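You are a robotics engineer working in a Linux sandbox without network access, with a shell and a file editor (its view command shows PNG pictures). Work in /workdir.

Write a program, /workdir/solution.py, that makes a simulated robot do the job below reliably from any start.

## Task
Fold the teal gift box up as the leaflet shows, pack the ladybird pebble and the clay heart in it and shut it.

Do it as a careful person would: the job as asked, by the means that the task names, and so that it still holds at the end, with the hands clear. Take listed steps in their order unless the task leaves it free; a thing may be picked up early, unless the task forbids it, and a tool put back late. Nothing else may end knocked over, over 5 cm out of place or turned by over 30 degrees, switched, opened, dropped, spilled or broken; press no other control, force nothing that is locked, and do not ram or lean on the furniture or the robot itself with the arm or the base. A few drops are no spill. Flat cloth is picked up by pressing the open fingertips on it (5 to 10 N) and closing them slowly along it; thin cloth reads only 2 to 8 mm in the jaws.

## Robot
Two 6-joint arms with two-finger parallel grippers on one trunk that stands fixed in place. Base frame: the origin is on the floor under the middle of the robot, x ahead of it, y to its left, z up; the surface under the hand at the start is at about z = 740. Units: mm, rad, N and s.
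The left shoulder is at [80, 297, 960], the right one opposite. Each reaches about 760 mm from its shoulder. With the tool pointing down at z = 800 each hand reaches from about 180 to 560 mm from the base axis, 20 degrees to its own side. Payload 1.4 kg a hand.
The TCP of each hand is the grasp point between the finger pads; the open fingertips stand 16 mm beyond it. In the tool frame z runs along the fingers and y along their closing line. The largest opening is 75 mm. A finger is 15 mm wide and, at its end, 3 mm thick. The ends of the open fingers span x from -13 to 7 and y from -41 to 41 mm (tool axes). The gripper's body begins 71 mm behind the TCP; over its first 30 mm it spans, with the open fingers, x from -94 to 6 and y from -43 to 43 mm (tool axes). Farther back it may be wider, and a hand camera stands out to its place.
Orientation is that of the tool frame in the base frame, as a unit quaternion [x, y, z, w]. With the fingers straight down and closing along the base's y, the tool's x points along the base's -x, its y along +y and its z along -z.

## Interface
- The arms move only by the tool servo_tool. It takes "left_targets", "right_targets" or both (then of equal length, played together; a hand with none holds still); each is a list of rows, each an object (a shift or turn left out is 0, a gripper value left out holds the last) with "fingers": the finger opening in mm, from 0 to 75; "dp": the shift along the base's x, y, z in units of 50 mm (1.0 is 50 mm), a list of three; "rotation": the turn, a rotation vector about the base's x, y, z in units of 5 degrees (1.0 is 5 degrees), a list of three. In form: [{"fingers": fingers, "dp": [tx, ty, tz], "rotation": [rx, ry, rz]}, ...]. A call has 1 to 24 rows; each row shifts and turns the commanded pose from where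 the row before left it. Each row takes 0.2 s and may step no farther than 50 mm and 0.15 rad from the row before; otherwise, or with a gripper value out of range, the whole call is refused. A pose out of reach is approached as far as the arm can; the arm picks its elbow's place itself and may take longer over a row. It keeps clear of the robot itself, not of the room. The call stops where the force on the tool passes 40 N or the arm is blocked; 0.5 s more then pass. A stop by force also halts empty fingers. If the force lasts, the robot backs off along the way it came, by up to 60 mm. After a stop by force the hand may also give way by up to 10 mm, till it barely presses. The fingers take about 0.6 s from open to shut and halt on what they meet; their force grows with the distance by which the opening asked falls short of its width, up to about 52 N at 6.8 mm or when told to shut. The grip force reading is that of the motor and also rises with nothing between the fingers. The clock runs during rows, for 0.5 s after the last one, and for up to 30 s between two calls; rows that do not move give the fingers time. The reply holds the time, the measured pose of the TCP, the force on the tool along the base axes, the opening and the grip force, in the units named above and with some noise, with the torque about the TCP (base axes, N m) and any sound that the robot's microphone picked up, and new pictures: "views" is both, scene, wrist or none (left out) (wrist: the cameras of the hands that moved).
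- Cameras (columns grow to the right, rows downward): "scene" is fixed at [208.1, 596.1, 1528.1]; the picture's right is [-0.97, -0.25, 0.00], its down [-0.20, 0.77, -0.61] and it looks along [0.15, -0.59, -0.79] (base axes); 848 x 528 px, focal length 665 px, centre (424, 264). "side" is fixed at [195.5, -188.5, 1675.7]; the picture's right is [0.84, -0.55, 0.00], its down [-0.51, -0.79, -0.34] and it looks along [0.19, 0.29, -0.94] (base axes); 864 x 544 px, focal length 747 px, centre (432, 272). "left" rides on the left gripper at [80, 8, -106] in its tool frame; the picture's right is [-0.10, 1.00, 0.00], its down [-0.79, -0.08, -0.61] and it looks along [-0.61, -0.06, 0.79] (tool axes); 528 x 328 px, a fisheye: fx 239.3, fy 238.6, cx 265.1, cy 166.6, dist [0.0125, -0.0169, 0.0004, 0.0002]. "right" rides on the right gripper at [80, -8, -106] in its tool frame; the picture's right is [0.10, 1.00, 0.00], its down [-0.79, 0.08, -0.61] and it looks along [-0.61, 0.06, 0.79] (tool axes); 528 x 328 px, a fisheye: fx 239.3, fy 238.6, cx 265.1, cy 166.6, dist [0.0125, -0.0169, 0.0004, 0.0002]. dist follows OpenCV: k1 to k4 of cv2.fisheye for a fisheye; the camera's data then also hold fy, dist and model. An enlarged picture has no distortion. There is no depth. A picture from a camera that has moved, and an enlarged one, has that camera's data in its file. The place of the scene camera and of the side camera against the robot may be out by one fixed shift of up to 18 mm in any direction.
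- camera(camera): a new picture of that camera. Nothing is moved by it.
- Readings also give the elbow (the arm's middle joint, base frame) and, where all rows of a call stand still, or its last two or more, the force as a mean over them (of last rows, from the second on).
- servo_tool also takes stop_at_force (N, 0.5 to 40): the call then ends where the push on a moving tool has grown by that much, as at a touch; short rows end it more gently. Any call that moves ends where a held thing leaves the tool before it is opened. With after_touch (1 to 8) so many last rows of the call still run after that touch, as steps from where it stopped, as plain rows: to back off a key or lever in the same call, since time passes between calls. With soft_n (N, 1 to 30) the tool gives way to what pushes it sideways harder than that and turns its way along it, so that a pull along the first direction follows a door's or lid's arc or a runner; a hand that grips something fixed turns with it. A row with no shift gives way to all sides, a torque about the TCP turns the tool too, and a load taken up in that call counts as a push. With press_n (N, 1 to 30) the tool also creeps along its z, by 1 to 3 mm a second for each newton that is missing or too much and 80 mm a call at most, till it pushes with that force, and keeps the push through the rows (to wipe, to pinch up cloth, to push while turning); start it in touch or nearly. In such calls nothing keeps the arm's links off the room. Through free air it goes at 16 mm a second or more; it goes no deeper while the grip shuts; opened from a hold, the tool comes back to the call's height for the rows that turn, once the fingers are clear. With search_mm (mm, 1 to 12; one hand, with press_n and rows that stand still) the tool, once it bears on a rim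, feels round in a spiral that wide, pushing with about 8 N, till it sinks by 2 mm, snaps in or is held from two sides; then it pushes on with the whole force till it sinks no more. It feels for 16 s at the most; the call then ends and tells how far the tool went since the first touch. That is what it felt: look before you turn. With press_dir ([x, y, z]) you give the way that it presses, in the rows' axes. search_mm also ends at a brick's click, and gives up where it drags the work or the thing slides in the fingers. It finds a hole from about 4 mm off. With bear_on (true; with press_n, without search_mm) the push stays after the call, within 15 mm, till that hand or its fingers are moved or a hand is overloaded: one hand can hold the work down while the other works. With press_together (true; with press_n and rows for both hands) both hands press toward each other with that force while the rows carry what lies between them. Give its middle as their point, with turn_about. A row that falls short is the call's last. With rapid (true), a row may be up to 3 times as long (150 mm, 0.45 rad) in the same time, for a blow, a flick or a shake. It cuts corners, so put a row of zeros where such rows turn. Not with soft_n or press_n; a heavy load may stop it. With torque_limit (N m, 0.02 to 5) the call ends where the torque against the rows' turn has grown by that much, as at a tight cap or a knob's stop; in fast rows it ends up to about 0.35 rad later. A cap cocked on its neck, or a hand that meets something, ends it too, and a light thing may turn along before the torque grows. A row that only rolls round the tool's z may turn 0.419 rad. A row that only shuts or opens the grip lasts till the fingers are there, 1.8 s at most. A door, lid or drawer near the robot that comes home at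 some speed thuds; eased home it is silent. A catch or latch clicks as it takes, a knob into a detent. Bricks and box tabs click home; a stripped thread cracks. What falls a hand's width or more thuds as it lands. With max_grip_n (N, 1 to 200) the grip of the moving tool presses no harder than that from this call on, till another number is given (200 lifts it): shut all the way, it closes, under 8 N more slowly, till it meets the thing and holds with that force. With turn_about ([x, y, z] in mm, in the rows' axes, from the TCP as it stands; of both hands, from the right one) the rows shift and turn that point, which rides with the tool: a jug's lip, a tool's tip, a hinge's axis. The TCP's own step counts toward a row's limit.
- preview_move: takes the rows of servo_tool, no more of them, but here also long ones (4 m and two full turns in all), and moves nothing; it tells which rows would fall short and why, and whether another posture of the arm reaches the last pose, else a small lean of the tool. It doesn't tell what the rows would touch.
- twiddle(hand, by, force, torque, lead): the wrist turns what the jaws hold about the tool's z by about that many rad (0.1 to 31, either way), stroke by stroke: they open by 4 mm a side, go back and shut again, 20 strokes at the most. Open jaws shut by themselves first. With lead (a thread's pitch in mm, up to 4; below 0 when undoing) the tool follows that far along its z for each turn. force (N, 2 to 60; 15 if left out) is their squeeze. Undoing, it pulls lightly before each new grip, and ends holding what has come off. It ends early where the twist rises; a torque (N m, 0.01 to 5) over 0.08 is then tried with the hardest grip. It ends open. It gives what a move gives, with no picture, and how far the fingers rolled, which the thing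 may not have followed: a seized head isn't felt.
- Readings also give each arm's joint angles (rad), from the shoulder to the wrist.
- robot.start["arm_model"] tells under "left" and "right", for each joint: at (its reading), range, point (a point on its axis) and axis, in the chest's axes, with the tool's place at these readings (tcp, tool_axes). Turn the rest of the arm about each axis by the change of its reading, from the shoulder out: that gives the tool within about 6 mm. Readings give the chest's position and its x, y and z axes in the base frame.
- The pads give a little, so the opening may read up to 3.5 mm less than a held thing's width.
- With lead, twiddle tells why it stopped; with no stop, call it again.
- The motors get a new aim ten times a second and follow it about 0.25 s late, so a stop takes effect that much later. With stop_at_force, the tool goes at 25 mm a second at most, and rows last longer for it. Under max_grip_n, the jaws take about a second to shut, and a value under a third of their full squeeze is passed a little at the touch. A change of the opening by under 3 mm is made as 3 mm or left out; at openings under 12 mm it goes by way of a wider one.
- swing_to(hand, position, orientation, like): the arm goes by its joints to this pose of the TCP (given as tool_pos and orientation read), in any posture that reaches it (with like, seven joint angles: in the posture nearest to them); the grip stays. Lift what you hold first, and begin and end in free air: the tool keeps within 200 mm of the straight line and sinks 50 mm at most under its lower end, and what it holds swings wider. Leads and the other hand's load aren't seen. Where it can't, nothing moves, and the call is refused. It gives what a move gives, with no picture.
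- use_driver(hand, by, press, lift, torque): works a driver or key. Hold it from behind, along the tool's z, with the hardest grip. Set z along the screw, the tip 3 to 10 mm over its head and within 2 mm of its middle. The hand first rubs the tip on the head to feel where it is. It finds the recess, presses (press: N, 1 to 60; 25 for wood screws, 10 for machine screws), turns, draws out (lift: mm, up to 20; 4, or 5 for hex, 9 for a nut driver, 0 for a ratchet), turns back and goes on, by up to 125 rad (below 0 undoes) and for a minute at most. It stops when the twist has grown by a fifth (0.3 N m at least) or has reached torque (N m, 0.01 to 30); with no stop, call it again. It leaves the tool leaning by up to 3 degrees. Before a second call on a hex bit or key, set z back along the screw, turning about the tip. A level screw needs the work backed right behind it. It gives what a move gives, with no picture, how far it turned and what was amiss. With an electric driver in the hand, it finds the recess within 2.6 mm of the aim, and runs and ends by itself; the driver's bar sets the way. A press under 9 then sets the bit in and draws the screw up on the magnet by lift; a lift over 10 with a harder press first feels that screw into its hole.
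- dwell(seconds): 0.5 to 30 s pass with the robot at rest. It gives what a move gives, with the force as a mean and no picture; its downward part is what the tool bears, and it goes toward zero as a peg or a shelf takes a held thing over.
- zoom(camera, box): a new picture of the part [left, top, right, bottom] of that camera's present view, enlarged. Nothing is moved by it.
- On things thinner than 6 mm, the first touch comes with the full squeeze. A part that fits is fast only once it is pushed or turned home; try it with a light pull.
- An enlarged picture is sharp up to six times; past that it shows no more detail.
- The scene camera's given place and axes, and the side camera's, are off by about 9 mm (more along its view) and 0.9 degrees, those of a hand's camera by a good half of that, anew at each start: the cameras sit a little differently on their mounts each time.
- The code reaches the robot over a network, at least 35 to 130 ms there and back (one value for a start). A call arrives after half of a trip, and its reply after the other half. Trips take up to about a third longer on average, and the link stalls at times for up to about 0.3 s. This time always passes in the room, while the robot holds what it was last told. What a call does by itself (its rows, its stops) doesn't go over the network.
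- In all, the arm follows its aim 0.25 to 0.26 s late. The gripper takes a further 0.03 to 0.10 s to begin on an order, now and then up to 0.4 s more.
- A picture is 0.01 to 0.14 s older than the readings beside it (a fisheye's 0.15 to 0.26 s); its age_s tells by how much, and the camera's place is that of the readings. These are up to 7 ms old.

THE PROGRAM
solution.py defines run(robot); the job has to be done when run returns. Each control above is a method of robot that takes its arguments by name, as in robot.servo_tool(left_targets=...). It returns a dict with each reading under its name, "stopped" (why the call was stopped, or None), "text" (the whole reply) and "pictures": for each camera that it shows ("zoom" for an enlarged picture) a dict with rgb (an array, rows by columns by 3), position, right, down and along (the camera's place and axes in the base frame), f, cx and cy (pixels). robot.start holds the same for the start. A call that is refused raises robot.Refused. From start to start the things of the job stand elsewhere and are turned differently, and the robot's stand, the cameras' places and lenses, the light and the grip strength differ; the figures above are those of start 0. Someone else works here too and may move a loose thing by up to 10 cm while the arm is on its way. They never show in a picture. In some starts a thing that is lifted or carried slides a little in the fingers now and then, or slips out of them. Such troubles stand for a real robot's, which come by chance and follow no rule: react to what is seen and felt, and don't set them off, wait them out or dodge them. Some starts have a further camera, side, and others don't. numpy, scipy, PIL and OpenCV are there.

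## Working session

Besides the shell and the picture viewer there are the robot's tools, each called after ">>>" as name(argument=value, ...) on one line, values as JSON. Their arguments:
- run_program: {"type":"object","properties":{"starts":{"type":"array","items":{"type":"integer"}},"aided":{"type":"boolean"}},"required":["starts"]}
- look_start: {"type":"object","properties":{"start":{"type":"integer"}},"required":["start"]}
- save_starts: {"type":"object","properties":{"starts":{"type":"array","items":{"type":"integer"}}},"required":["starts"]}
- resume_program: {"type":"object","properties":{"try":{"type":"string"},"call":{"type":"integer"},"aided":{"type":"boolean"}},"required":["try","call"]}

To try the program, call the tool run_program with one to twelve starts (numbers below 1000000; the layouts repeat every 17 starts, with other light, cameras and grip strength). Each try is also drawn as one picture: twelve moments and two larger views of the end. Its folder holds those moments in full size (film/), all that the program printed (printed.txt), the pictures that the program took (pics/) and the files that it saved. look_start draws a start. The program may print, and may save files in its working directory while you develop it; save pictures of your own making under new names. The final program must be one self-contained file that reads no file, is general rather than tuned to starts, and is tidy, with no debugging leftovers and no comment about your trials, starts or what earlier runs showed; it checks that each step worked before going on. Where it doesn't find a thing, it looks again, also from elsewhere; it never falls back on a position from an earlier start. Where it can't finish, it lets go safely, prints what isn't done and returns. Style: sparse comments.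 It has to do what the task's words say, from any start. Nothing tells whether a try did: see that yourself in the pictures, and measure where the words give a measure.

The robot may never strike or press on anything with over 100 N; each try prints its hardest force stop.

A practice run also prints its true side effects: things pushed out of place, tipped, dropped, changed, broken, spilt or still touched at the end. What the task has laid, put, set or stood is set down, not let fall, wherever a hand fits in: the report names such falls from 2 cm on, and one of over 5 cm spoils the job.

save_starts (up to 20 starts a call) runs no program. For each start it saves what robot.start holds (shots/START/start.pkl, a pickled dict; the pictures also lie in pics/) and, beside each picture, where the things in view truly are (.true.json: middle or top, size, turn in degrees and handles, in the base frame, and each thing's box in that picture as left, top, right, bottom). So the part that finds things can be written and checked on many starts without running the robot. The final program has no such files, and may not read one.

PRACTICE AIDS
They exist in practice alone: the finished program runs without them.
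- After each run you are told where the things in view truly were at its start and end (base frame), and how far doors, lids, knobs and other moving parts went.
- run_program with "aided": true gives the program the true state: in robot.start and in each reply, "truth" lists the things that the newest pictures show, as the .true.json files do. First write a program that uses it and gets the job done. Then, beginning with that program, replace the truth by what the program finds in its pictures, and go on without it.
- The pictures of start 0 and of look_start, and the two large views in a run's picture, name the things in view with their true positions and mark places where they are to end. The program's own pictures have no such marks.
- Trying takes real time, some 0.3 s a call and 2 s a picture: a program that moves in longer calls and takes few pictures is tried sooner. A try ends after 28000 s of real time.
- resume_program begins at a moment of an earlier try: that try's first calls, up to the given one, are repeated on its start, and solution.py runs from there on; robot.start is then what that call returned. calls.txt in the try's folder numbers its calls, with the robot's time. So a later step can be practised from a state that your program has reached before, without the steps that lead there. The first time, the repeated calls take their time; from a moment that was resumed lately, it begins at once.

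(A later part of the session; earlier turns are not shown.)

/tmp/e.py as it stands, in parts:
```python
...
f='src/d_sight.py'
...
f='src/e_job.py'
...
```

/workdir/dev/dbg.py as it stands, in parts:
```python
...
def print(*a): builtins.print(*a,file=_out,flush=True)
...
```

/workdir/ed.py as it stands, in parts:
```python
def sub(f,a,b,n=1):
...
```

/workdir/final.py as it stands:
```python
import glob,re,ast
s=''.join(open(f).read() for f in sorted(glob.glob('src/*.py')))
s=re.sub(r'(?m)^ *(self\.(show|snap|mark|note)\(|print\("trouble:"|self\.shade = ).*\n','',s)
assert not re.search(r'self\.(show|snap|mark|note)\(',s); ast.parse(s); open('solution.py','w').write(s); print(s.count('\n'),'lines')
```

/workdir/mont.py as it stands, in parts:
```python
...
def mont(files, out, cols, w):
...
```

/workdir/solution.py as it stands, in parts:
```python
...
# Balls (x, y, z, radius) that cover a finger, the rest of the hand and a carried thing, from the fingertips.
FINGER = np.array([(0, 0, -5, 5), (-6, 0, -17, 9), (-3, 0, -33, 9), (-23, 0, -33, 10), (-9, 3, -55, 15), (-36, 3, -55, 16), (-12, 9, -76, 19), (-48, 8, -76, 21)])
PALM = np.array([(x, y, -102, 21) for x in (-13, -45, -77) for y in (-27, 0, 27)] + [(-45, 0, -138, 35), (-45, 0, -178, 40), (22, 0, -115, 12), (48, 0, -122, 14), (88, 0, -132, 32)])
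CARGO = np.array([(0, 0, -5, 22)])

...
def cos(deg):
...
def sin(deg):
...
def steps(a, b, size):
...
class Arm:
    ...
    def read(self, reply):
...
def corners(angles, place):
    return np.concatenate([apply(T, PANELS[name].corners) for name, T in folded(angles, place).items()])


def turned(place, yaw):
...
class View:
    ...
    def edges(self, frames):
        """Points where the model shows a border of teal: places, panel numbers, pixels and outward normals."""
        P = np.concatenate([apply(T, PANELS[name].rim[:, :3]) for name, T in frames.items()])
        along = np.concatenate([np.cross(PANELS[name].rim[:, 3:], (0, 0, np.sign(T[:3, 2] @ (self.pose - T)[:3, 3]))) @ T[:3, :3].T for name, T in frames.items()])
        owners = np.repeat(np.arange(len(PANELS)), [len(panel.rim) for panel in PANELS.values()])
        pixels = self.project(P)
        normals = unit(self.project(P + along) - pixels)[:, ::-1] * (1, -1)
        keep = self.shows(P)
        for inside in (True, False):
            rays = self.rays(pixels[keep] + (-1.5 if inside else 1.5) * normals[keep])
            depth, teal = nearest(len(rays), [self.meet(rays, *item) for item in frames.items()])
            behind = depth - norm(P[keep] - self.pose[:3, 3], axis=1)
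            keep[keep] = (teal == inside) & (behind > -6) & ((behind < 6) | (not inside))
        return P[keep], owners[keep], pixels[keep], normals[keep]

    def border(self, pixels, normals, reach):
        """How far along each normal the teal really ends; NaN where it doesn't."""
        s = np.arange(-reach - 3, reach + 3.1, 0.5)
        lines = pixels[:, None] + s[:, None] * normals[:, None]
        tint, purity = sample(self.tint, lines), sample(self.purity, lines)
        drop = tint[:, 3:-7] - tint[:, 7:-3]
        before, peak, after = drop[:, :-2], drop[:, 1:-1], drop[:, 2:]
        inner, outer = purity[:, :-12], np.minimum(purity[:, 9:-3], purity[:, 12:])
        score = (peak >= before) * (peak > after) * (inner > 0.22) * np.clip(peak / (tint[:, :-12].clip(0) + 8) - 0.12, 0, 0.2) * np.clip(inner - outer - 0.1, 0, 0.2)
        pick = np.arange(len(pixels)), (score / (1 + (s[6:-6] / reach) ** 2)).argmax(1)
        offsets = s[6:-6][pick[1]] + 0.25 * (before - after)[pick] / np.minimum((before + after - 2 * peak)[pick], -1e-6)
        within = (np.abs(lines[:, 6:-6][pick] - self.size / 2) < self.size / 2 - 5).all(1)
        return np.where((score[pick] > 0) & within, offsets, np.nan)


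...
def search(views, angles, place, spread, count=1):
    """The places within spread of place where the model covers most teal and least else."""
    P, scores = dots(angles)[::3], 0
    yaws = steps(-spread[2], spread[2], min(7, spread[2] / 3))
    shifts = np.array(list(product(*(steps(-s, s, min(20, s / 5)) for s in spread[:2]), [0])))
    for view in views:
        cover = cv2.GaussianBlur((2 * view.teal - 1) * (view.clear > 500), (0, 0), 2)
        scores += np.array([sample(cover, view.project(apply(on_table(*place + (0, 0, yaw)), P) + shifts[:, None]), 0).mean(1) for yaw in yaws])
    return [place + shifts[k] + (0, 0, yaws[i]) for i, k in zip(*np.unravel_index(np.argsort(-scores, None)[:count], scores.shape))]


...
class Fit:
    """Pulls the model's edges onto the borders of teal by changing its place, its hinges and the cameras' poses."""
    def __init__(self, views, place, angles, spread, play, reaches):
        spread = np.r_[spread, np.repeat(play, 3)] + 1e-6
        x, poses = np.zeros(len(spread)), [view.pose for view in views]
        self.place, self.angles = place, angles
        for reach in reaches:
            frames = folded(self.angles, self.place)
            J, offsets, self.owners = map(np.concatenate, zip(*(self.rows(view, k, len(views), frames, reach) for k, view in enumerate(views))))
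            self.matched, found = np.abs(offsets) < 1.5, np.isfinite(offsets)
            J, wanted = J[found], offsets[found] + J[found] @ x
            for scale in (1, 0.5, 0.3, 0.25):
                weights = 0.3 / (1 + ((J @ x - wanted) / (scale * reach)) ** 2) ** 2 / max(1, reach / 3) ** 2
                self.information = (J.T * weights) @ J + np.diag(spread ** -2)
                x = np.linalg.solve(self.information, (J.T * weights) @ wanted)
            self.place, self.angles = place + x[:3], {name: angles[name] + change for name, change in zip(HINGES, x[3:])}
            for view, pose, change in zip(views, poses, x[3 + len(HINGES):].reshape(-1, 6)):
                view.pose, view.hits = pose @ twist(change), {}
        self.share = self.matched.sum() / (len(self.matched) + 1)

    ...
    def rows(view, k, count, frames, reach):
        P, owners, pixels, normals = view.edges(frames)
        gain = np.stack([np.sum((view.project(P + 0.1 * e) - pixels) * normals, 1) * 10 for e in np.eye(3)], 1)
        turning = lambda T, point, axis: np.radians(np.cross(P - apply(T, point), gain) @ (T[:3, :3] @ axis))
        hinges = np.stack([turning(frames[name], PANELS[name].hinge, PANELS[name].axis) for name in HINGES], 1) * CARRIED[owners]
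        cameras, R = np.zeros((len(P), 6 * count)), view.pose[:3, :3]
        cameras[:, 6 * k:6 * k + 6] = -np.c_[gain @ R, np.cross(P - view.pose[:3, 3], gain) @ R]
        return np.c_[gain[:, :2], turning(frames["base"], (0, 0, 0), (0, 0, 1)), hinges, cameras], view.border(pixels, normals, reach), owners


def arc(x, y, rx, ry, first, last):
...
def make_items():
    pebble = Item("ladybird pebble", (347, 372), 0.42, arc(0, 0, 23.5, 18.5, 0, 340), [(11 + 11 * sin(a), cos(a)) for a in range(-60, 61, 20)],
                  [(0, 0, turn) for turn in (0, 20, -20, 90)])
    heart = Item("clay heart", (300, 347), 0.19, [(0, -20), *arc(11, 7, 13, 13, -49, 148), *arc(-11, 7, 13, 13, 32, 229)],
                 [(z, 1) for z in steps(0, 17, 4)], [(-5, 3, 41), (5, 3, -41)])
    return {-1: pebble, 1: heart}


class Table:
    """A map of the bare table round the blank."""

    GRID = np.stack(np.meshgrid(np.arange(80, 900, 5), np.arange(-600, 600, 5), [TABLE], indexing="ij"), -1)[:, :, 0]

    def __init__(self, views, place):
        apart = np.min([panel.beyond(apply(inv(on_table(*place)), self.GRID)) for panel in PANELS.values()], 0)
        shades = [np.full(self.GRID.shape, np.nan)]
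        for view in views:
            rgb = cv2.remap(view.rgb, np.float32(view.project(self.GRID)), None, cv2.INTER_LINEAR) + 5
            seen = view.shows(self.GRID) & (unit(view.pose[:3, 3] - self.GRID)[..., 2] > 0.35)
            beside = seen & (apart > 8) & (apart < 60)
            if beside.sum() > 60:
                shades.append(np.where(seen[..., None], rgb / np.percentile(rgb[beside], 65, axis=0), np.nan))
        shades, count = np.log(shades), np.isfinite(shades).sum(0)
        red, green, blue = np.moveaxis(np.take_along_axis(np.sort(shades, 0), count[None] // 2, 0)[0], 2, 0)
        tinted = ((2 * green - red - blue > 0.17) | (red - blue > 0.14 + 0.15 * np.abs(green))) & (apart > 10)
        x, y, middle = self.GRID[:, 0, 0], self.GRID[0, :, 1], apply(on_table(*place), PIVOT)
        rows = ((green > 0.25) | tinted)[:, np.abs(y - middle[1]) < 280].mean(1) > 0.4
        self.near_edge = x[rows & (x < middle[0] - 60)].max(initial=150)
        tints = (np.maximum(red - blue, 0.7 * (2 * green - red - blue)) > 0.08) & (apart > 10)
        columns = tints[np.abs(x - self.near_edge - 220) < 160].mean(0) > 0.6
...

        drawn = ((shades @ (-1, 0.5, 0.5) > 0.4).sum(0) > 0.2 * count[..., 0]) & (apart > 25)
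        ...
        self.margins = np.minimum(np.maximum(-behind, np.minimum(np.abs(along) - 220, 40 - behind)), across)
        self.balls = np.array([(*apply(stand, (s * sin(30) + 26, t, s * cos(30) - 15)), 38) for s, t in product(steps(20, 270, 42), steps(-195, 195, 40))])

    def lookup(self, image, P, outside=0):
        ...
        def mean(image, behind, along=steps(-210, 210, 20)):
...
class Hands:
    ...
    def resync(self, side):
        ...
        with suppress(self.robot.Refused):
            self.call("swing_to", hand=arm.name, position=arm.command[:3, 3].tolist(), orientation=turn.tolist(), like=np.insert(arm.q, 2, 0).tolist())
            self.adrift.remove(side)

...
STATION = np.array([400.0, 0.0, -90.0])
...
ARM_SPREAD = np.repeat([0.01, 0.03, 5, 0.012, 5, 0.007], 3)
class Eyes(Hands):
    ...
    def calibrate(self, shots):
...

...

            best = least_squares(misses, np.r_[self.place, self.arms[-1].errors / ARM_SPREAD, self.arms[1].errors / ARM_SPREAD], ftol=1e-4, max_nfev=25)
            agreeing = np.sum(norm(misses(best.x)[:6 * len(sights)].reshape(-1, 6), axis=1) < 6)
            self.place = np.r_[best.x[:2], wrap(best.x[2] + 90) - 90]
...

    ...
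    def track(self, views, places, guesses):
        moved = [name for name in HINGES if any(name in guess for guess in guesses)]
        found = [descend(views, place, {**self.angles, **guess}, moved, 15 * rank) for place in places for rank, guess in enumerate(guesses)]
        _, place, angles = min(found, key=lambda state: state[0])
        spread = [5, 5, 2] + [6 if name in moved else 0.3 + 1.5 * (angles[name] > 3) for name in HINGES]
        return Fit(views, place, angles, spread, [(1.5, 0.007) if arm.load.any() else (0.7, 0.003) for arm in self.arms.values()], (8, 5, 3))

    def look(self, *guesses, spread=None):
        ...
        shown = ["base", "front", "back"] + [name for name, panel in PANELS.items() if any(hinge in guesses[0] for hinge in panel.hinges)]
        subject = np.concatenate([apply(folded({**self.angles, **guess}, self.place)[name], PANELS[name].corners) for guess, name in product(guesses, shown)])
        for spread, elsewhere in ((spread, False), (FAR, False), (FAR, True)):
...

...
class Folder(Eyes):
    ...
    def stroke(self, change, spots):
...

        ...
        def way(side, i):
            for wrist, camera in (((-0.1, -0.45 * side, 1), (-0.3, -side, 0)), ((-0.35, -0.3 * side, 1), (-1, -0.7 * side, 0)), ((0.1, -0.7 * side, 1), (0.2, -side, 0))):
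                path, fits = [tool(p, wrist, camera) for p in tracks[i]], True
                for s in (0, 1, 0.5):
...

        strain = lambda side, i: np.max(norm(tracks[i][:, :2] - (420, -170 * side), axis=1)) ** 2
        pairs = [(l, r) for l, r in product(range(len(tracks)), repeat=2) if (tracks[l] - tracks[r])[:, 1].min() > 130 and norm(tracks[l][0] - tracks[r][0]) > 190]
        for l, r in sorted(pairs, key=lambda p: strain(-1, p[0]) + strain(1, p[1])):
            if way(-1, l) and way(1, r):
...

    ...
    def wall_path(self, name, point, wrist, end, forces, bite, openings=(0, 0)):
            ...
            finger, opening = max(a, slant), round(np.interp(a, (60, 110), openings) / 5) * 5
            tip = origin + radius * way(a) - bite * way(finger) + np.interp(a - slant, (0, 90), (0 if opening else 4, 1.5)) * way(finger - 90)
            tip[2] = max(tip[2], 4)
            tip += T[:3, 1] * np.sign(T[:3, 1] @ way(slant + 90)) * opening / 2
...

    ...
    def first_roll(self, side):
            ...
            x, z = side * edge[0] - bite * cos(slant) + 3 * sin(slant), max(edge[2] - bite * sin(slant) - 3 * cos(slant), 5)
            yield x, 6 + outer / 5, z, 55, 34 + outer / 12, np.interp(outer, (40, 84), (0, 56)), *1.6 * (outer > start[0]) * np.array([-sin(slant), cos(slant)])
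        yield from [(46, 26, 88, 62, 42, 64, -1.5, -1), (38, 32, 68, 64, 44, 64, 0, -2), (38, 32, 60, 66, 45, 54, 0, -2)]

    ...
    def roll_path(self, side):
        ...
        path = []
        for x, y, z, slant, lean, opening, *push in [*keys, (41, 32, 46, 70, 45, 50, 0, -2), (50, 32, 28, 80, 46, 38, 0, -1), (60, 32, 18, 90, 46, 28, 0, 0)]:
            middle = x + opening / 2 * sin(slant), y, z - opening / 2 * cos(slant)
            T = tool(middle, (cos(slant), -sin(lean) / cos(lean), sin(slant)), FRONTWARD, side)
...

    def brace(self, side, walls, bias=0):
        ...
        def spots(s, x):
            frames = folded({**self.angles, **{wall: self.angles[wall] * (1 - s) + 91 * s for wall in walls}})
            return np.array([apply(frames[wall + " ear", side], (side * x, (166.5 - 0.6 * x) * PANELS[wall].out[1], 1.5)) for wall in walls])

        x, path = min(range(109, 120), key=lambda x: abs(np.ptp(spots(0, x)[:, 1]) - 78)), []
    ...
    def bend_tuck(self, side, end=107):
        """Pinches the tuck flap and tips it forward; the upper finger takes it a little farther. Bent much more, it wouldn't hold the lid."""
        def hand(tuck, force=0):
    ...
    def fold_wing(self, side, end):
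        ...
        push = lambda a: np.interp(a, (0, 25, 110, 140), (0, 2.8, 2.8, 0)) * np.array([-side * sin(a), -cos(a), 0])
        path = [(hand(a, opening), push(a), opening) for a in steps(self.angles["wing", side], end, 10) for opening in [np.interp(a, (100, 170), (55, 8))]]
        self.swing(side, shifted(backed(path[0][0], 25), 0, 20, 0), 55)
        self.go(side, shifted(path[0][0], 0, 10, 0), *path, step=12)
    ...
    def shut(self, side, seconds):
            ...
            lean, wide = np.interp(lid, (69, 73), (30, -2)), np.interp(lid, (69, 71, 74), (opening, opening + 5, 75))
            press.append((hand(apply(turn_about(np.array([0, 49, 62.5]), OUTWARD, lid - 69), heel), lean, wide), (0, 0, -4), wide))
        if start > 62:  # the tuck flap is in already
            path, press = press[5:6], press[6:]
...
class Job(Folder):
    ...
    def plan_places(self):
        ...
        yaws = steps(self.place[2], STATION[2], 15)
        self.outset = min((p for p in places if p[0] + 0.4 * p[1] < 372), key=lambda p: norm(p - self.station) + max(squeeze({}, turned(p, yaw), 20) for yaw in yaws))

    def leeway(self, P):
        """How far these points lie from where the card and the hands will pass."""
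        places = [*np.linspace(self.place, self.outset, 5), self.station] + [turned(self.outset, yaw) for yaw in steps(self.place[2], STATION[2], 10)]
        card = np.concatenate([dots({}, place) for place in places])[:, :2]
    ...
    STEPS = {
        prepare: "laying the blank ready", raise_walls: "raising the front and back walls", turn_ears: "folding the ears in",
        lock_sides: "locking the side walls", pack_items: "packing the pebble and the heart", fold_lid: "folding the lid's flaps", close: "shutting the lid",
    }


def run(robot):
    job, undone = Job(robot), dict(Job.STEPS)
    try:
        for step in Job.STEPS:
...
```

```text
truly, at the start (base frame, mm): teal gift box middle [481.0, 57.0, 741.0], turned -110.0 degrees; ladybird pebble middle [652.0, 219.0, 751.0], turned -163.0 degrees; teal gift box inside top [485.0, 56.0, 743.0], turned -110.0 degrees; clay heart middle [507.0, -321.0, 748.0], turned -128.0 degrees; teal gift box left front ear middle [442.0, 179.0, 741.0], turned to -0.0 degrees (shut 90.0, open 0.0); teal gift box front wall middle [406.0, 84.0, 741.0], turned to 0.0 degrees (shut 90.0, open 0.0); white one-by-four window frame middle [422.0, -493.0, 761.0], turned 93.0 degrees; teal gift box left outer wall middle [520.0, 164.0, 741.0], turned to -0.0 degrees (shut 90.0, open 0.0); teal gift box left wall top middle [531.0, 196.0, 741.0], turned to -0.0 degrees (shut 90.0, open 0.0); teal gift box right front ear middle [373.0, -12.0, 741.0], turned to -0.0 degrees (shut 90.0, open 0.0); teal gift box left inner wall middle [542.0, 227.0, 741.0], turned to -0.0 degrees (shut 90.0, open 0.0); black one-by-two brick middle [418.0, -574.0, 752.0], turned -88.0 degrees; teal gift box right outer wall middle [442.0, -50.0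, 741.0], turned to -0.0 degrees (shut 90.0, open 0.0); teal gift box left back ear middle [589.0, 126.0, 741.0], turned to 0.0 degrees (shut 90.0, open 0.0); teal gift box back wall middle [556.0, 30.0, 741.0], turned to -0.0 degrees (shut 90.0, open 0.0); orange three-by-eight building plate middle [499.0, -525.0, 745.0], turned 89.0 degrees
truly, at the end (base frame, mm): teal gift box middle [416.0, 7.0, 741.0], turned -89.0 degrees; ladybird pebble middle [416.0, 33.0, 754.0], turned -161.0 degrees; teal gift box inside top [420.0, 7.0, 743.0], turned -89.0 degrees; clay heart middle [413.0, -12.0, 751.0], turned 138.0 degrees; teal gift box left wall top middle [415.0, 88.0, 802.0], turned to 92.9 degrees (shut 90.0, open 0.0); teal gift box right wall top middle [417.0, -73.0, 802.0], turned to 91.7 degrees (shut 90.0, open 0.0); teal gift box left front ear middle [387.0, 87.0, 771.0], turned to 89.5 degrees (shut 90.0, open 0.0); teal gift box left outer wall middle [415.0, 91.0, 772.0], turned to 89.6 degrees (shut 90.0, open 0.0); teal gift box left inner wall middle [415.0, 84.0, 773.0], turned to 86.5 degrees (shut 90.0, open 0.0); teal gift box left lid wing middle [417.0, 78.0, 778.0], turned to 93.8 degrees (shut 90.0, open 0.0); teal gift box right front ear middle [389.0, -73.0, 771.0], turned to 89.4 degrees (shut 90.0, open 0.0); teal gift box right outer wall middle [417.0, -76.0, 772.0], turned to 89.6 degrees (shut 90.0, open 0.0); teal gift box left back ear middle [442.0, 88.0, 770.0], turned to 90.0 degrees (shut 90.0, open 0.0); teal gift box right inner wall middle [417.0, -69.0, 773.0], turned to 87.6 degrees (shut 90.0, open 0.0); teal gift box right lid wing middle [419.0, -63.0, 778.0], turned to 94.5 degrees (shut 90.0, open 0.0); teal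 gift box right back ear middle [444.0, -72.0, 770.0], turned to 89.4 degrees (shut 90.0, open 0.0)
truly, parts that move: teal gift box left front ear turns from 90 (shut) to 0 (open) degrees: -0 at the start, -0 to 171.2 on the way, 89.5 at the end; teal gift box front wall turns from 90 (shut) to 0 (open) degrees: 0 at the start, 0 to 123.7 on the way, 89.2 at the end; teal gift box left outer wall turns from 90 (shut) to 0 (open) degrees: -0 at the start, -1.5 to 90.5 on the way, 89.6 at the end; teal gift box left wall top turns from 90 (shut) to 0 (open) degrees: -0 at the start, -0.4 to 94.2 on the way, 92.9 at the end; teal gift box right front ear turns from 90 (shut) to 0 (open) degrees: -0 at the start, -0 to 172 on the way, 89.4 at the end; teal gift box left inner wall turns from 90 (shut) to 0 (open) degrees: -0 at the start, -0 to 131.1 on the way, 86.5 at the end; teal gift box right outer wall turns from 90 (shut) to 0 (open) degrees: -0 at the start, -0.1 to 90.4 on the way, 89.6 at the end; teal gift box left back ear turns from 90 (shut) to 0 (open) degrees: 0 at the start, -0.9 to 165.9 on the way, 90 at the end

start 87: the program ran to its end; ended at 1131 s after 581 calls; force stops 2, the hardest at 40 N; side effects: none; picture: runs/137_start87/film.png
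truly, at the start (base frame, mm): teal gift box middle [276.0, 8.0, 741.0], turned -94.0 degrees; ladybird pebble middle [392.0, 143.0, 751.0], turned 69.0 degrees; teal gift box inside top [280.0, 8.0, 743.0], turned -94.0 degrees; clay heart middle [447.0, -345.0, 748.0], turned -122.0 degrees; mercury ball middle [323.0, 613.0, 773.0], turned -170.0 degrees; neptune ball middle [473.0, 613.0, 781.0], turned -170.0 degrees; teal gift box right wall top middle [266.0, -139.0, 741.0], turned to -0.0 degrees (shut 90.0, open 0.0); teal gift box right outer wall middle [268.0, -106.0, 741.0], turned to -0.0 degrees (shut 90.0, open 0.0); teal gift box right inner wall middle [263.0, -172.0, 741.0], turned to -0.0 degrees (shut 90.0, open 0.0); teal gift box right back ear middle [347.0, -99.0, 741.0], turned to 0.0 degrees (shut 90.0, open 0.0); painting block middle [398.0, 645.0, 750.0], turned -90.0 degrees; teal gift box right front ear middle [191.0, -87.0, 741.0], turned to -0.0 degrees (shut 90.0, open 0.0); teal gift box right lid wing middle [426.0, -97.0, 741.0], turned to 0.0 degrees (shut 90.0, open 0.0); teal gift box back wall middle [356.0, 2.0, 741.0], turned to -0.0 degrees (shut 90.0, open 0.0); teal gift box front wall middle [197.0, 14.0, 741.0], turned to 0.0 degrees (shut 90.0, open 0.0); teal gift box lid middle [433.0, -3.0, 741.0], turned to -0.0 degrees (shut 90.0, open 0.0)
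truly, at the end (base frame, mm): teal gift box middle [431.0, -2.0, 741.0], turned -91.0 degrees; ladybird pebble middle [430.0, 23.0, 754.0], turned -177.0 degrees; teal gift box inside top [435.0, -2.0, 743.0], turned -91.0 degrees; clay heart middle [429.0, -23.0, 751.0], turned 137.0 degrees; teal gift box left wall top middle [433.0, 78.0, 803.0], turned to 89.8 degrees (shut 90.0, open 0.0); teal gift box right wall top middle [429.0, -82.0, 803.0], turned to 90.4 degrees (shut 90.0, open 0.0); teal gift box left front ear middle [405.0, 79.0, 771.0], turned to 90.0 degrees (shut 90.0, open 0.0); teal gift box left outer wall middle [433.0, 82.0, 772.0], turned to 89.6 degrees (shut 90.0, open 0.0); teal gift box right front ear middle [401.0, -81.0, 771.0], turned to 89.4 degrees (shut 90.0, open 0.0); teal gift box right outer wall middle [429.0, -85.0, 772.0], turned to 89.5 degrees (shut 90.0, open 0.0); teal gift box left inner wall middle [433.0, 75.0, 773.0], turned to 89.6 degrees (shut 90.0, open 0.0); teal gift box right inner wall middle [430.0, -78.0, 773.0], turned to 88.9 degrees (shut 90.0, open 0.0); teal gift box left lid wing middle [434.0, 69.0, 778.0], turned to 93.1 degrees (shut 90.0, open 0.0); teal gift box right lid wing middle [431.0, -72.0, 778.0], turned to 94.8 degrees (shut 90.0, open 0.0); teal gift box left back ear middle [460.0, 78.0, 770.0], turned to 90.1 degrees (shut 90.0, open 0.0); teal gift box right back ear middle [456.0, -82.0, 770.0], turned to 89.4 degrees (shut 90.0, open 0.0)
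truly, parts that move: teal gift box right wall top turns from 90 (shut) to 0 (open) degrees: -0 at the start, -0.2 to 93.3 on the way, 90.4 at the end; teal gift box right outer wall turns from 90 (shut) to 0 (open) degrees: -0 at the start, -0.1 to 90.6 on the way, 89.5 at the end; teal gift box right inner wall turns from 90 (shut) to 0 (open) degrees: -0 at the start, -0 to 138.8 on the way, 88.9 at the end; teal gift box right back ear turns from 90 (shut) to 0 (open) degrees: 0 at the start, -0.8 to 160.4 on the way, 89.4 at the end; teal gift box right front ear turns from 90 (shut) to 0 (open) degrees: -0 at the start, -0 to 171.9 on the way, 89.4 at the end; teal gift box right lid wing turns from 90 (shut) to 0 (open) degrees: 0 at the start, 0 to 164.1 on the way, 94.8 at the end; teal gift box back wall turns from 90 (shut) to 0 (open) degrees: -0 at the start, -0 to 93 on the way, 91.2 at the end; teal gift box front wall turns from 90 (shut) to 0 (open) degrees: 0 at the start, 0 to 125.5 on the way, 89.2 at the end

start 88: the program ran to its end; ended at 1073 s after 531 calls; force stops 2, the hardest at 52 N; side effects: none; picture: runs/137_start88/film.png
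truly, at the start (base frame, mm): teal gift box middle [336.0, 133.0, 741.0], turned -106.0 degrees; ladybird pebble middle [291.0, 343.0, 751.0], turned -168.0 degrees; teal gift box inside top [340.0, 132.0, 743.0], turned -106.0 degrees; clay heart middle [401.0, -106.0, 748.0], turned -32.0 degrees; white one-by-four window frame middle [322.0, -393.0, 761.0], turned 93.0 degrees; black one-by-two brick middle [318.0, -474.0, 752.0], turned -88.0 degrees; orange three-by-eight building plate middle [399.0, -425.0, 745.0], turned 89.0 degrees; pink two-by-three brick middle [474.0, -385.0, 752.0], turned -88.0 degrees; pink two-by-three brick middle [474.0, -462.0, 752.0], turned 89.0 degrees; teal gift box left front ear middle [289.0, 252.0, 741.0], turned to -0.0 degrees (shut 90.0, open 0.0); teal gift box left wall top middle [377.0, 275.0, 741.0], turned to -0.0 degrees (shut 90.0, open 0.0); teal gift box left inner wall middle [386.0, 306.0, 741.0], turned to -0.0 degrees (shut 90.0, open 0.0); teal gift box left outer wall middle [367.0, 242.0, 741.0], turned to -0.0 degrees (shut 90.0, open 0.0); light blue two-by-four brick middle [538.0, -393.0, 752.0], turned -87.0 degrees; white two-by-three brick middle [539.0, -479.0, 752.0], turned 93.0 degrees; teal gift box front wall middle [260.0, 155.0, 741.0], turned to 0.0 degrees (shut 90.0, open 0.0)
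truly, at the end (base frame, mm): teal gift box middle [431.0, 9.0, 741.0], turned -88.0 degrees; ladybird pebble middle [431.0, 35.0, 754.0], turned -174.0 degrees; teal gift box inside top [435.0, 9.0, 743.0], turned -88.0 degrees; clay heart middle [434.0, -22.0, 751.0], turned -41.0 degrees; teal gift box left wall top middle [429.0, 89.0, 802.0], turned to 92.7 degrees (shut 90.0, open 0.0); teal gift box right wall top middle [434.0, -72.0, 802.0], turned to 91.9 degrees (shut 90.0, open 0.0); teal gift box left front ear middle [401.0, 88.0, 771.0], turned to 90.0 degrees (shut 90.0, open 0.0); teal gift box left outer wall middle [429.0, 92.0, 772.0], turned to 89.6 degrees (shut 90.0, open 0.0); teal gift box right front ear middle [406.0, -72.0, 771.0], turned to 89.5 degrees (shut 90.0, open 0.0); teal gift box right outer wall middle [434.0, -75.0, 772.0], turned to 89.6 degrees (shut 90.0, open 0.0); teal gift box left inner wall middle [429.0, 85.0, 773.0], turned to 86.6 degrees (shut 90.0, open 0.0); teal gift box left lid wing middle [431.0, 79.0, 778.0], turned to 93.8 degrees (shut 90.0, open 0.0); white one-by-four window frame middle [322.0, -393.0, 761.0], turned 93.0 degrees; teal gift box right inner wall middle [434.0, -68.0, 773.0], turned to 87.4 degrees (shut 90.0, open 0.0); teal gift box right lid wing middle [435.0, -62.0, 778.0], turned to 93.9 degrees (shut 90.0, open 0.0); teal gift box left back ear middle [456.0, 89.0, 770.0], turned to 90.0 degrees (shut 90.0, open 0.0)
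truly, parts that move: teal gift box left front ear turns from 90 (shut) to 0 (open) degrees: -0 at the start, -0 to 172 on the way, 90 at the end; teal gift box left wall top turns from 90 (shut) to 0 (open) degrees: -0 at the start, -0.4 to 94 on the way, 92.7 at the end; teal gift box left inner wall turns from 90 (shut) to 0 (open) degrees: -0 at the start, -0 to 138.8 on the way, 86.6 at the end; teal gift box left outer wall turns from 90 (shut) to 0 (open) degrees: -0 at the start, -2.1 to 90.5 on the way, 89.6 at the end; teal gift box front wall turns from 90 (shut) to 0 (open) degrees: 0 at the start, 0 to 127.7 on the way, 89.2 at the end; teal gift box left back ear turns from 90 (shut) to 0 (open) degrees: 0 at the start, -0.7 to 169.4 on the way, 90 at the end; teal gift box back wall turns from 90 (shut) to 0 (open) degrees: -0 at the start, -0 to 93 on the way, 91.2 at the end; teal gift box lid turns from 90 (shut) to 0 (open) degrees: -0 at the start, -4.6 to 91.5 on the way, 91.5 at the end

start 89: the program ran to its end; ended at 1040 s after 517 calls; force stops 1, the hardest at 40 N; side effects: none; picture: runs/137_start89/film.png
truly, at the start (base frame, mm): teal gift box middle [445.0, -62.0, 741.0], turned 13.0 degrees; ladybird pebble middle [404.0, 245.0, 751.0], turned 39.0 degrees; teal gift box inside top [445.0, -58.0, 743.0], turned 13.0 degrees; clay heart middle [579.0, -266.0, 748.0], turned -120.0 degrees; teal gift box left lid wing middle [319.0, 70.0, 741.0], turned to 0.0 degrees (shut 90.0, open 0.0); teal gift box lid middle [410.0, 92.0, 741.0], turned to -0.0 degrees (shut 90.0, open 0.0); teal gift box left back ear middle [329.0, -8.0, 741.0], turned to 0.0 degrees (shut 90.0, open 0.0); teal gift box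 tuck flap middle [394.0, 164.0, 741.0], turned to -0.0 degrees (shut 90.0, open 0.0); teal gift box back wall middle [428.0, 16.0, 741.0], turned to -0.0 degrees (shut 90.0, open 0.0); teal gift box left outer wall middle [334.0, -87.0, 741.0], turned to -0.0 degrees (shut 90.0, open 0.0); white one-by-four window frame middle [372.0, -493.0, 761.0], turned 93.0 degrees; teal gift box left wall top middle [301.0, -95.0, 741.0], turned to -0.0 degrees (shut 90.0, open 0.0); teal gift box right lid wing middle [502.0, 112.0, 741.0], turned to 0.0 degrees (shut 90.0, open 0.0); teal gift box left inner wall middle [269.0, -102.0, 741.0], turned to -0.0 degrees (shut 90.0, open 0.0); black one-by-two brick middle [368.0, -574.0, 752.0], turned -88.0 degrees; teal gift box right back ear middle [527.0, 37.0, 741.0], turned to 0.0 degrees (shut 90.0, open 0.0)
truly, at the end (base frame, mm): teal gift box middle [427.0, 3.0, 741.0], turned -88.0 degrees; ladybird pebble middle [428.0, 28.0, 754.0], turned 9.0 degrees; teal gift box inside top [431.0, 3.0, 743.0], turned -88.0 degrees; clay heart middle [431.0, -28.0, 751.0], turned -40.0 degrees; teal gift box right wall top middle [430.0, -77.0, 802.0], turned to 91.6 degrees (shut 90.0, open 0.0); teal gift box left wall top middle [425.0, 83.0, 802.0], turned to 92.7 degrees (shut 90.0, open 0.0); teal gift box right front ear middle [402.0, -78.0, 771.0], turned to 89.4 degrees (shut 90.0, open 0.0); teal gift box right outer wall middle [430.0, -81.0, 772.0], turned to 89.5 degrees (shut 90.0, open 0.0); teal gift box left front ear middle [397.0, 82.0, 771.0], turned to 90.0 degrees (shut 90.0, open 0.0); teal gift box left outer wall middle [425.0, 86.0, 772.0], turned to 89.6 degrees (shut 90.0, open 0.0); teal gift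 box right inner wall middle [430.0, -73.0, 773.0], turned to 87.7 degrees (shut 90.0, open 0.0); teal gift box right lid wing middle [431.0, -67.0, 778.0], turned to 93.8 degrees (shut 90.0, open 0.0); teal gift box left inner wall middle [425.0, 79.0, 773.0], turned to 86.6 degrees (shut 90.0, open 0.0); teal gift box left lid wing middle [427.0, 73.0, 778.0], turned to 94.1 degrees (shut 90.0, open 0.0); teal gift box right back ear middle [457.0, -76.0, 770.0], turned to 89.4 degrees (shut 90.0, open 0.0); teal gift box left back ear middle [452.0, 84.0, 770.0], turned to 90.0 degrees (shut 90.0, open 0.0)
truly, parts that move: teal gift box left lid wing turns from 90 (shut) to 0 (open) degrees: 0 at the start, 0 to 162.5 on the way, 94.1 at the end; teal gift box lid turns from 90 (shut) to 0 (open) degrees: -0 at the start, -4.7 to 91.5 on the way, 91.5 at the end; teal gift box left back ear turns from 90 (shut) to 0 (open) degrees: 0 at the start, -0.9 to 162.8 on the way, 90 at the end; teal gift box tuck flap turns from 90 (shut) to 0 (open) degrees: -0 at the start, -0 to 123.3 on the way, 88.1 at the end; teal gift box back wall turns from 90 (shut) to 0 (open) degrees: -0 at the start, -0 to 92.9 on the way, 91.2 at the end; teal gift box left outer wall turns from 90 (shut) to 0 (open) degrees: -0 at the start, -1.6 to 90.5 on the way, 89.6 at the end; teal gift box left wall top turns from 90 (shut) to 0 (open) degrees: -0 at the start, -0.4 to 94.1 on the way, 92.7 at the end; teal gift box right lid wing turns from 90 (shut) to 0 (open) degrees: 0 at the start, 0 to 162.2 on the way, 93.8 at the end

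start 90: the program ran to its end; ended at 970 s after 478 calls; force stops 0; side effects: none; picture: runs/137_start90/film.png
truly, at the start (base frame, mm): teal gift box middle [431.0, 48.0, 741.0], turned -114.0 degrees; ladybird pebble middle [420.0, 364.0, 751.0], turned -28.0 degrees; teal gift box inside top [434.0, 46.0, 743.0], turned -114.0 degrees; clay heart middle [578.0, -200.0, 748.0], turned -131.0 degrees; white one-by-four window frame middle [422.0, -393.0, 761.0], turned 93.0 degrees; black one-by-two brick middle [418.0, -474.0, 752.0], turned -88.0 degrees; teal gift box front wall middle [358.0, 79.0, 741.0], turned to 0.0 degrees (shut 90.0, open 0.0); teal gift box left front ear middle [400.0, 172.0, 741.0], turned to -0.0 degrees (shut 90.0, open 0.0); teal gift box right front ear middle [318.0, -14.0, 741.0], turned to -0.0 degrees (shut 90.0, open 0.0); orange three-by-eight building plate middle [499.0, -425.0, 745.0], turned 89.0 degrees; teal gift box left outer wall middle [476.0, 152.0, 741.0], turned to -0.0 degrees (shut 90.0, open 0.0); teal gift box left wall top middle [490.0, 183.0, 741.0], turned to -0.0 degrees (shut 90.0, open 0.0); teal gift box left inner wall middle [503.0, 213.0, 741.0], turned to -0.0 degrees (shut 90.0, open 0.0); teal gift box right outer wall middle [385.0, -57.0, 741.0], turned to -0.0 degrees (shut 90.0, open 0.0); teal gift box back wall middle [504.0, 15.0, 741.0], turned to -0.0 degrees (shut 90.0, open 0.0); teal gift box left back ear middle [543.0, 109.0, 741.0], turned to 0.0 degrees (shut 90.0, open 0.0)
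truly, at the end (base frame, mm): teal gift box middle [433.0, 3.0, 741.0], turned -91.0 degrees; teal gift box inside top [437.0, 3.0, 743.0], turned -91.0 degrees; clay heart middle [428.0, -16.0, 751.0], turned 137.0 degrees; teal gift box left wall top middle [435.0, 83.0, 802.0], turned to 91.3 degrees (shut 90.0, open 0.0); teal gift box right wall top middle [432.0, -77.0, 802.0], turned to 92.2 degrees (shut 90.0, open 0.0); white one-by-four window frame middle [422.0, -393.0, 761.0], turned 93.0 degrees; teal gift box left front ear middle [407.0, 83.0, 771.0], turned to 90.0 degrees (shut 90.0, open 0.0); teal gift box left outer wall middle [435.0, 87.0, 772.0], turned to 89.6 degrees (shut 90.0, open 0.0); teal gift box right front ear middle [404.0, -76.0, 771.0], turned to 89.4 degrees (shut 90.0, open 0.0); teal gift box right outer wall middle [432.0, -80.0, 772.0], turned to 89.6 degrees (shut 90.0, open 0.0); teal gift box left inner wall middle [435.0, 80.0, 773.0], turned to 88.0 degrees (shut 90.0, open 0.0); teal gift box left lid wing middle [436.0, 74.0, 778.0], turned to 92.7 degrees (shut 90.0, open 0.0); teal gift box right inner wall middle [432.0, -73.0, 773.0], turned to 87.1 degrees (shut 90.0, open 0.0); teal gift box right lid wing middle [434.0, -67.0, 778.0], turned to 95.0 degrees (shut 90.0, open 0.0); teal gift box left back ear middle [462.0, 83.0, 770.0], turned to 90.1 degrees (shut 90.0, open 0.0); teal gift box right back ear middle [459.0, -77.0, 770.0], turned to 89.4 degrees (shut 90.0, open 0.0)
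truly, parts that move: teal gift box front wall turns from 90 (shut) to 0 (open) degrees: 0 at the start, 0 to 125.8 on the way, 89.2 at the end; teal gift box left front ear turns from 90 (shut) to 0 (open) degrees: -0 at the start, -0 to 171.8 on the way, 90 at the end; teal gift box right front ear turns from 90 (shut) to 0 (open) degrees: -0 at the start, -0 to 172 on the way, 89.4 at the end; teal gift box left outer wall turns from 90 (shut) to 0 (open) degrees: -0 at the start, -1.8 to 90.5 on the way, 89.6 at the end; teal gift box left wall top turns from 90 (shut) to 0 (open) degrees: -0 at the start, -0.3 to 93.7 on the way, 91.3 at the end; teal gift box left inner wall turns from 90 (shut) to 0 (open) degrees: -0 at the start, -0 to 138.6 on the way, 88 at the end; teal gift box right outer wall turns from 90 (shut) to 0 (open) degrees: -0 at the start, -0.1 to 90.5 on the way, 89.6 at the end; teal gift box back wall turns from 90 (shut) to 0 (open) degrees: -0 at the start, -0 to 93 on the way, 91.2 at the end
```

```bash
cd /workdir && cat runs/137_start*/printed.txt; cat > ends2.py <<'E'
import sys,glob
from mont import mont
fs=[]
for d in sorted(glob.glob(f'runs/{sys.argv[1]}_start*')):
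    p=sorted(glob.glob(d+'/pics/*.png'),key=lambda f:int(f.split('/')[-1].split('_')[0])); fs+=[p[-3],p[-1]]
mont(fs,'v/m.png',8,200)
E
rm -f v/m.png; python3 ends2.py 137
```

```text
(no output)
```

View /workdir/v/m.png

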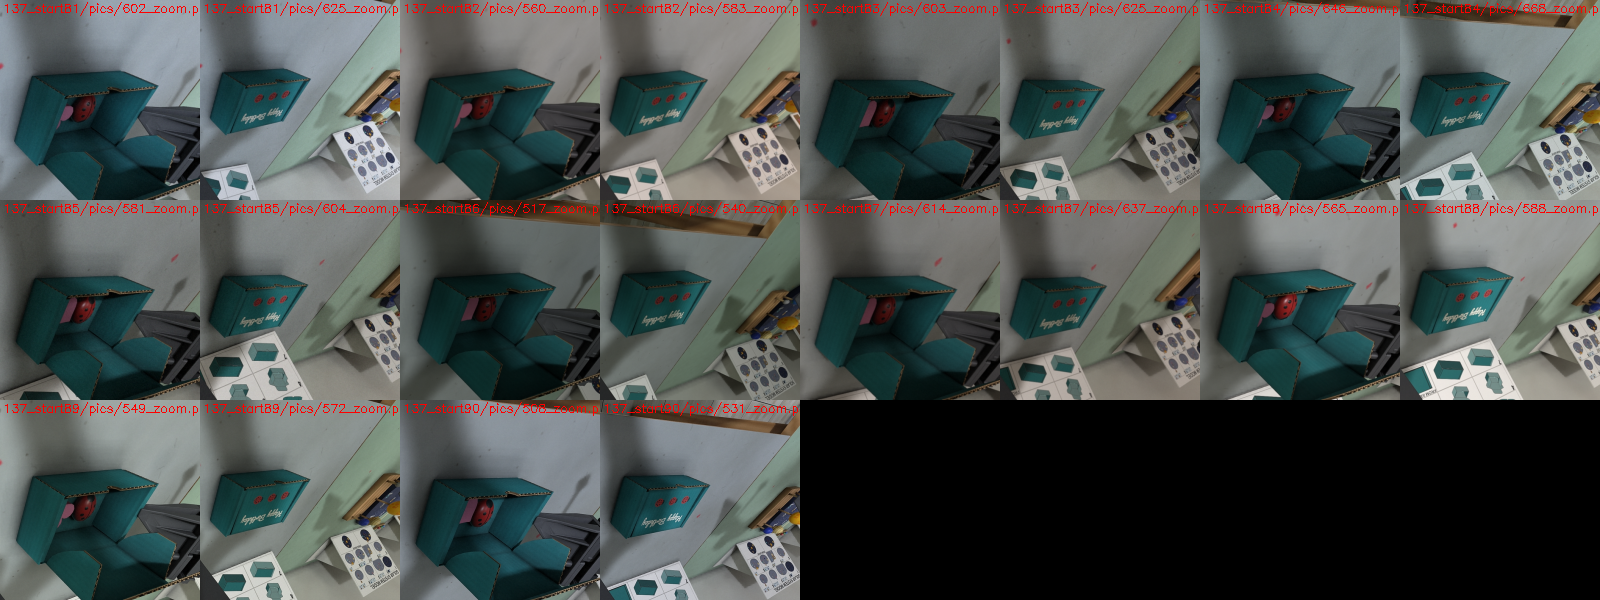

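```bash
cd /workdir && python3 - <<'E'
import ast,re,collections
s=open('solution.py').read(); t=ast.parse(s)
words=collections.Counter(re.findall(r'[A-Za-z_]\w*',s))
defs=[n.name for n in ast.walk(t) if isinstance(n,(ast.FunctionDef,ast.ClassDef))]
print('unused defs',[d for d in defs if words[d]<2])
print('stored once',sorted({n.id for n in ast.walk(t) if isinstance(n,ast.Name) and isinstance(n.ctx,ast.Store) and words[n.id]<2}))
loads={n.attr for n in ast.walk(t) if isinstance(n,ast.Attribute) and isinstance(n.ctx,ast.Load)}
print('attrs never read',sorted({n.attr for n in ast.walk(t) if isinstance(n,ast.Attribute) and isinstance(n.ctx,ast.Store)}-loads))
for f in ast.walk(t):
    if isinstance(f,ast.FunctionDef):
        st={n.id for n in ast.walk(f) if isinstance(n,ast.Name) and isinstance(n.ctx,ast.Store)}|{a.arg for a in f.args.args}
        ld={n.id for n in ast.walk(f) if isinstance(n,ast.Name) and isinstance(n.ctx,ast.Load)}
        if st-ld-{'_','self'}: print(f.name,st-ld-{'_','self'})
print('longest',max(map(len,s.split('\n'))),'over 140:',sum(len(l)>140 for l in s.split('\n')))
E
grep -n "#" solution.py | cut -c1-170; cmp solution.py bak/solution_136.py && echo same
```

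```text
unused defs ['run']
stored once []
attrs never read ['owners']
longest 182 over 140: 28
22:# Balls (x, y, z, radius) that cover a finger, the rest of the hand and a carried thing, from the fingertips.
121:        self.errors = np.zeros(18)  # joint offsets, arm's foot, camera's mount
228:PIVOT = np.array([0.0, 37, 0])  # the flat blank needs least room to turn about this point
231:# The flat blank, x along its length and y toward the lid. name: parent, hinge point, way out from it, outline.
1119:        shy = 0.3 * ("front" not in walls)  # keeps clear of the lid's wing
1250:        if start > 62:  # the tuck flap is in already
1265:    outcomes = ()  # the hinge angles that the move under way may leave, likeliest first
1304:        self.station = self.station + (0, 0, self.station[1] / 9)  # keeps the wrists off their stops
1556:        for side in (1, -1, 1):  # the first wall is pressed home again once the tray is square
same
```

```bash
cd /workdir && grep -n "owners" dev/dbg.py | cut -c1-150; awk 'length>132{print FILENAME":"FNR":"length}' src/*.py | tr '\n' ' '; python3 -c "import black" 2>&1 | tail -1; which ruff yapf autopep8; cat ed.py
```

```text
src/a_arm.py:23:162 src/a_arm.py:24:182 src/b_box.py:18:136 src/b_box.py:42:137 src/c_view.py:11:133 src/c_view.py:12:139 src/c_view.py:81:163 src/c_view.py:101:166 src/c_view.py:127:144 src/c_view.py:156:144 src/c_view.py:176:142 src/c_world.py:44:143 src/c_world.py:79:155 src/c_world.py:83:139 src/c_world.py:90:134 src/d_hands.py:73:137 src/d_hands.py:125:137 src/d_hands.py:138:140 src/d_hands.py:162:151 src/d_sight.py:9:140 src/d_sight.py:39:134 src/d_sight.py:69:136 src/d_sight.py:86:152 src/d_sight.py:106:141 src/d_sight.py:109:141 src/d_sight.py:114:138 src/d_sight.py:115:158 src/d_sight.py:122:141 src/d_sight.py:129:137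 src/d_sight.py:147:135 src/e_job.py:25:170 src/e_job.py:36:163 src/e_job.py:124:142 src/e_job.py:171:160 src/e_job.py:178:134 src/e_job.py:185:158 src/e_job.py:195:141 src/e_job.py:201:156 src/e_job.py:270:142 src/e_job.py:277:135 src/e_job.py:304:155 src/e_job.py:330:141 src/f_job.py:49:166 src/f_job.py:53:150 src/f_job.py:106:137 src/f_job.py:234:136 src/f_job.py:331:157 ModuleNotFoundError: No module named 'black'
def sub(f,a,b,n=1):
    s=open(f).read(); assert s.count(a)==n or (n==0 and a in s),(s.count(a),a); open(f,'w').write(s.replace(a,b))
def cut(f,a,b,new):
    s=open(f).read(); i=s.index(a); j=s.index(b,i+1) if b else len(s); open(f,'w').write(s[:i]+new+s[j:])which: no ruff in (/usr/local/sbin:/usr/local/bin:/usr/sbin:/usr/bin:/sbin:/bin)
which: no yapf in (/usr/local/sbin:/usr/local/bin:/usr/sbin:/usr/bin:/sbin:/bin)
which: no autopep8 in (/usr/local/sbin:/usr/local/bin:/usr/sbin:/usr/bin:/sbin:/bin)
```

```bash
cd /workdir && cat > t48.py <<'E'
from ed import sub
A,V,W,H,S,E,F=('src/'+n+'.py' for n in 'a_arm c_view c_world d_hands d_sight e_job f_job'.split())
sub(A,'''FINGER = np.array([(0, 0, -5, 5), (-6, 0, -17, 9), (-3, 0, -33, 9), (-23, 0, -33, 10), (-9, 3, -55, 15), (-36, 3, -55, 16), (-12, 9, -76, 19), (-48, 8, -76, 21)])''',
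'''FINGER = np.array([(0, 0, -5, 5), (-6, 0, -17, 9), (-3, 0, -33, 9), (-23, 0, -33, 10),
                   (-9, 3, -55, 15), (-36, 3, -55, 16), (-12, 9, -76, 19), (-48, 8, -76, 21)])''')
sub(A,'''for y in (-27, 0, 27)] + [(-45''','''for y in (-27, 0, 27)]
                + [(-45''')
sub(V,'''(self.pose - T)[:3, 3]))) @ T[:3, :3].T for name''','''(self.pose - T)[:3, 3]))) @ T[:3, :3].T
                                for name''')
sub(V,'''        score = (peak >= before) * (peak > after) * (inner > 0.22) * np.clip(peak / (tint[:, :-12].clip(0) + 8) - 0.12, 0, 0.2) * np.clip(inner - outer - 0.1, 0, 0.2)''',
'''        score = ((peak >= before) * (peak > after) * (inner > 0.22)
                 * np.clip(peak / (tint[:, :-12].clip(0) + 8) - 0.12, 0, 0.2) * np.clip(inner - outer - 0.1, 0, 0.2))''')
sub(V,''', 0).mean(1) for yaw in yaws])''',''', 0).mean(1)
                            for yaw in yaws])''')
sub(W,'''    GRID = np.stack(np.meshgrid''','''    GRID = np.stack(np.meshgrid''')
sub(W,'''arc(0, 0, 23.5, 18.5, 0, 340), [(11 + 11 * sin(a), cos(a)) for a in range(-60, 61, 20)],
                  [(0''','''arc(0, 0, 23.5, 18.5, 0, 340),
                  [(11 + 11 * sin(a), cos(a)) for a in range(-60, 61, 20)], [(0''')
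sub(W,''' - 15)), 38) for s, t''',''' - 15)), 38)
                               for s, t''')
sub(H,'''orientation=turn.tolist(), like''','''orientation=turn.tolist(),
                      like''')
sub(S,'''self.arms[1].errors / ARM_SPREAD], ftol''','''self.arms[1].errors / ARM_SPREAD],
                                 ftol''')
sub(S,'''moved, 15 * rank) for place''','''moved, 15 * rank)
                 for place''')
sub(S,'''        return Fit(views, place, angles, spread, [(1.5''','''        return Fit(views, place, angles, spread,
                   [(1.5''')
sub(S,'''PANELS[name].corners) for guess, name''','''PANELS[name].corners)
                                  for guess, name''')
sub(E,'''(-1, -0.7 * side, 0)), ((0.1''','''(-1, -0.7 * side, 0)),
                                  ((0.1''')
sub(E,'''repeat=2) if (tracks''','''repeat=2)
                 if (tracks''')
sub(E,''' - bite * way(finger) + np.interp(a - slant, (0, 90), (0 if opening else 4, 1.5)) * way(finger - 90)''',''' - bite * way(finger)
                   + np.interp(a - slant, (0, 90), (0 if opening else 4, 1.5)) * way(finger - 90))''')
sub(E,'''tip = origin + radius''','''tip = (origin + radius''')
sub(E,'''            yield x, 6 + outer / 5, z, 55, 34 + outer / 12, np.interp(outer, (40, 84), (0, 56)), *1.6 * (outer > start[0]) * np.array([-sin(slant), cos(slant)])''',
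'''            yield (x, 6 + outer / 5, z, 55, 34 + outer / 12, np.interp(outer, (40, 84), (0, 56)),
                   *1.6 * (outer > start[0]) * np.array([-sin(slant), cos(slant)]))''')
sub(E,'''(50, 32, 28, 80, 46, 38, 0, -1), (60''','''(50, 32, 28, 80, 46, 38, 0, -1),
                                                     (60''')
sub(E,'''PANELS[wall].out[1], 1.5)) for wall''','''PANELS[wall].out[1], 1.5))
                             for wall''')
sub(E,'''the upper finger takes it a little farther. Bent much more, it wouldn't hold the lid."""''','''the upper finger takes it a little past square."""''')
sub(E,'''end, 10) for opening in''','''end, 10)
                for opening in''')
sub(E,'''heel), lean, wide), (0, 0, -4), wide))''','''heel), lean, wide),
                          (0, 0, -4), wide))''')
sub(F,'''< 372), key''','''< 372),
                          key''')
sub(F,'''        places = [*np.linspace(self.place, self.outset, 5), self.station] + [turned(self.outset, yaw) for yaw in steps(self.place[2], STATION[2], 10)]''',
'''        places = ([*np.linspace(self.place, self.outset, 5), self.station]
                  + [turned(self.outset, yaw) for yaw in steps(self.place[2], STATION[2], 10)])''')
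sub(F,'''        prepare: "laying the blank ready", raise_walls: "raising the front and back walls", turn_ears: "folding the ears in",
        lock_sides: "locking the side walls", pack_items: "packing the pebble and the heart", fold_lid: "folding the lid's flaps", close: "shutting the lid",
''','''        prepare: "laying the blank ready",
        raise_walls: "raising the front and back walls",
        turn_ears: "folding the ears in",
        lock_sides: "locking the side walls",
        pack_items: "packing the pebble and the heart",
        fold_lid: "folding the lid's flaps",
        close: "shutting the lid",
''')
sub(V,'J, offsets, self.owners = map','J, offsets = map')
sub(V,'view.border(pixels, normals, reach), owners','view.border(pixels, normals, reach)')
E
python3 t48.py && python3 final.py && python3 - <<'E'
import ast,difflib
a,b=(ast.unparse(ast.parse(open(f).read())).split('\n') for f in ('bak/solution_136.py','solution.py'))
print('\n'.join(l[:210] for l in difflib.unified_diff(a,b,n=0,lineterm='')))
print(max(len(l) for l in open('solution.py')))
import random; random.seed(5); print([17*random.randrange(6000,58000)+k for k in (6,7,8,9,10,11,12,13,14,15,16,0)])
E
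```

```text
1619 lines
--- 
+++ 
@@ -411 +411 @@
-            J, offsets, self.owners = map(np.concatenate, zip(*(self.rows(view, k, len(views), frames, reach) for k, view in enumerate(views))))
+            J, offsets = map(np.concatenate, zip(*(self.rows(view, k, len(views), frames, reach) for k, view in enumerate(views))))
@@ -431 +431 @@
-        return (np.c_[gain[:, :2], turning(frames['base'], (0, 0, 0), (0, 0, 1)), hinges, cameras], view.border(pixels, normals, reach), owners)
+        return (np.c_[gain[:, :2], turning(frames['base'], (0, 0, 0), (0, 0, 1)), hinges, cameras], view.border(pixels, normals, reach))
@@ -1099 +1099 @@
-        """Pinches the tuck flap and tips it forward; the upper finger takes it a little farther. Bent much more, it wouldn't hold the lid."""
+        """Pinches the tuck flap and tips it forward; the upper finger takes it a little past square."""
157
[795980, 386587, 928429, 501441, 871243, 926324, 828439, 692525, 134314, 620770, 966517, 379457]
```

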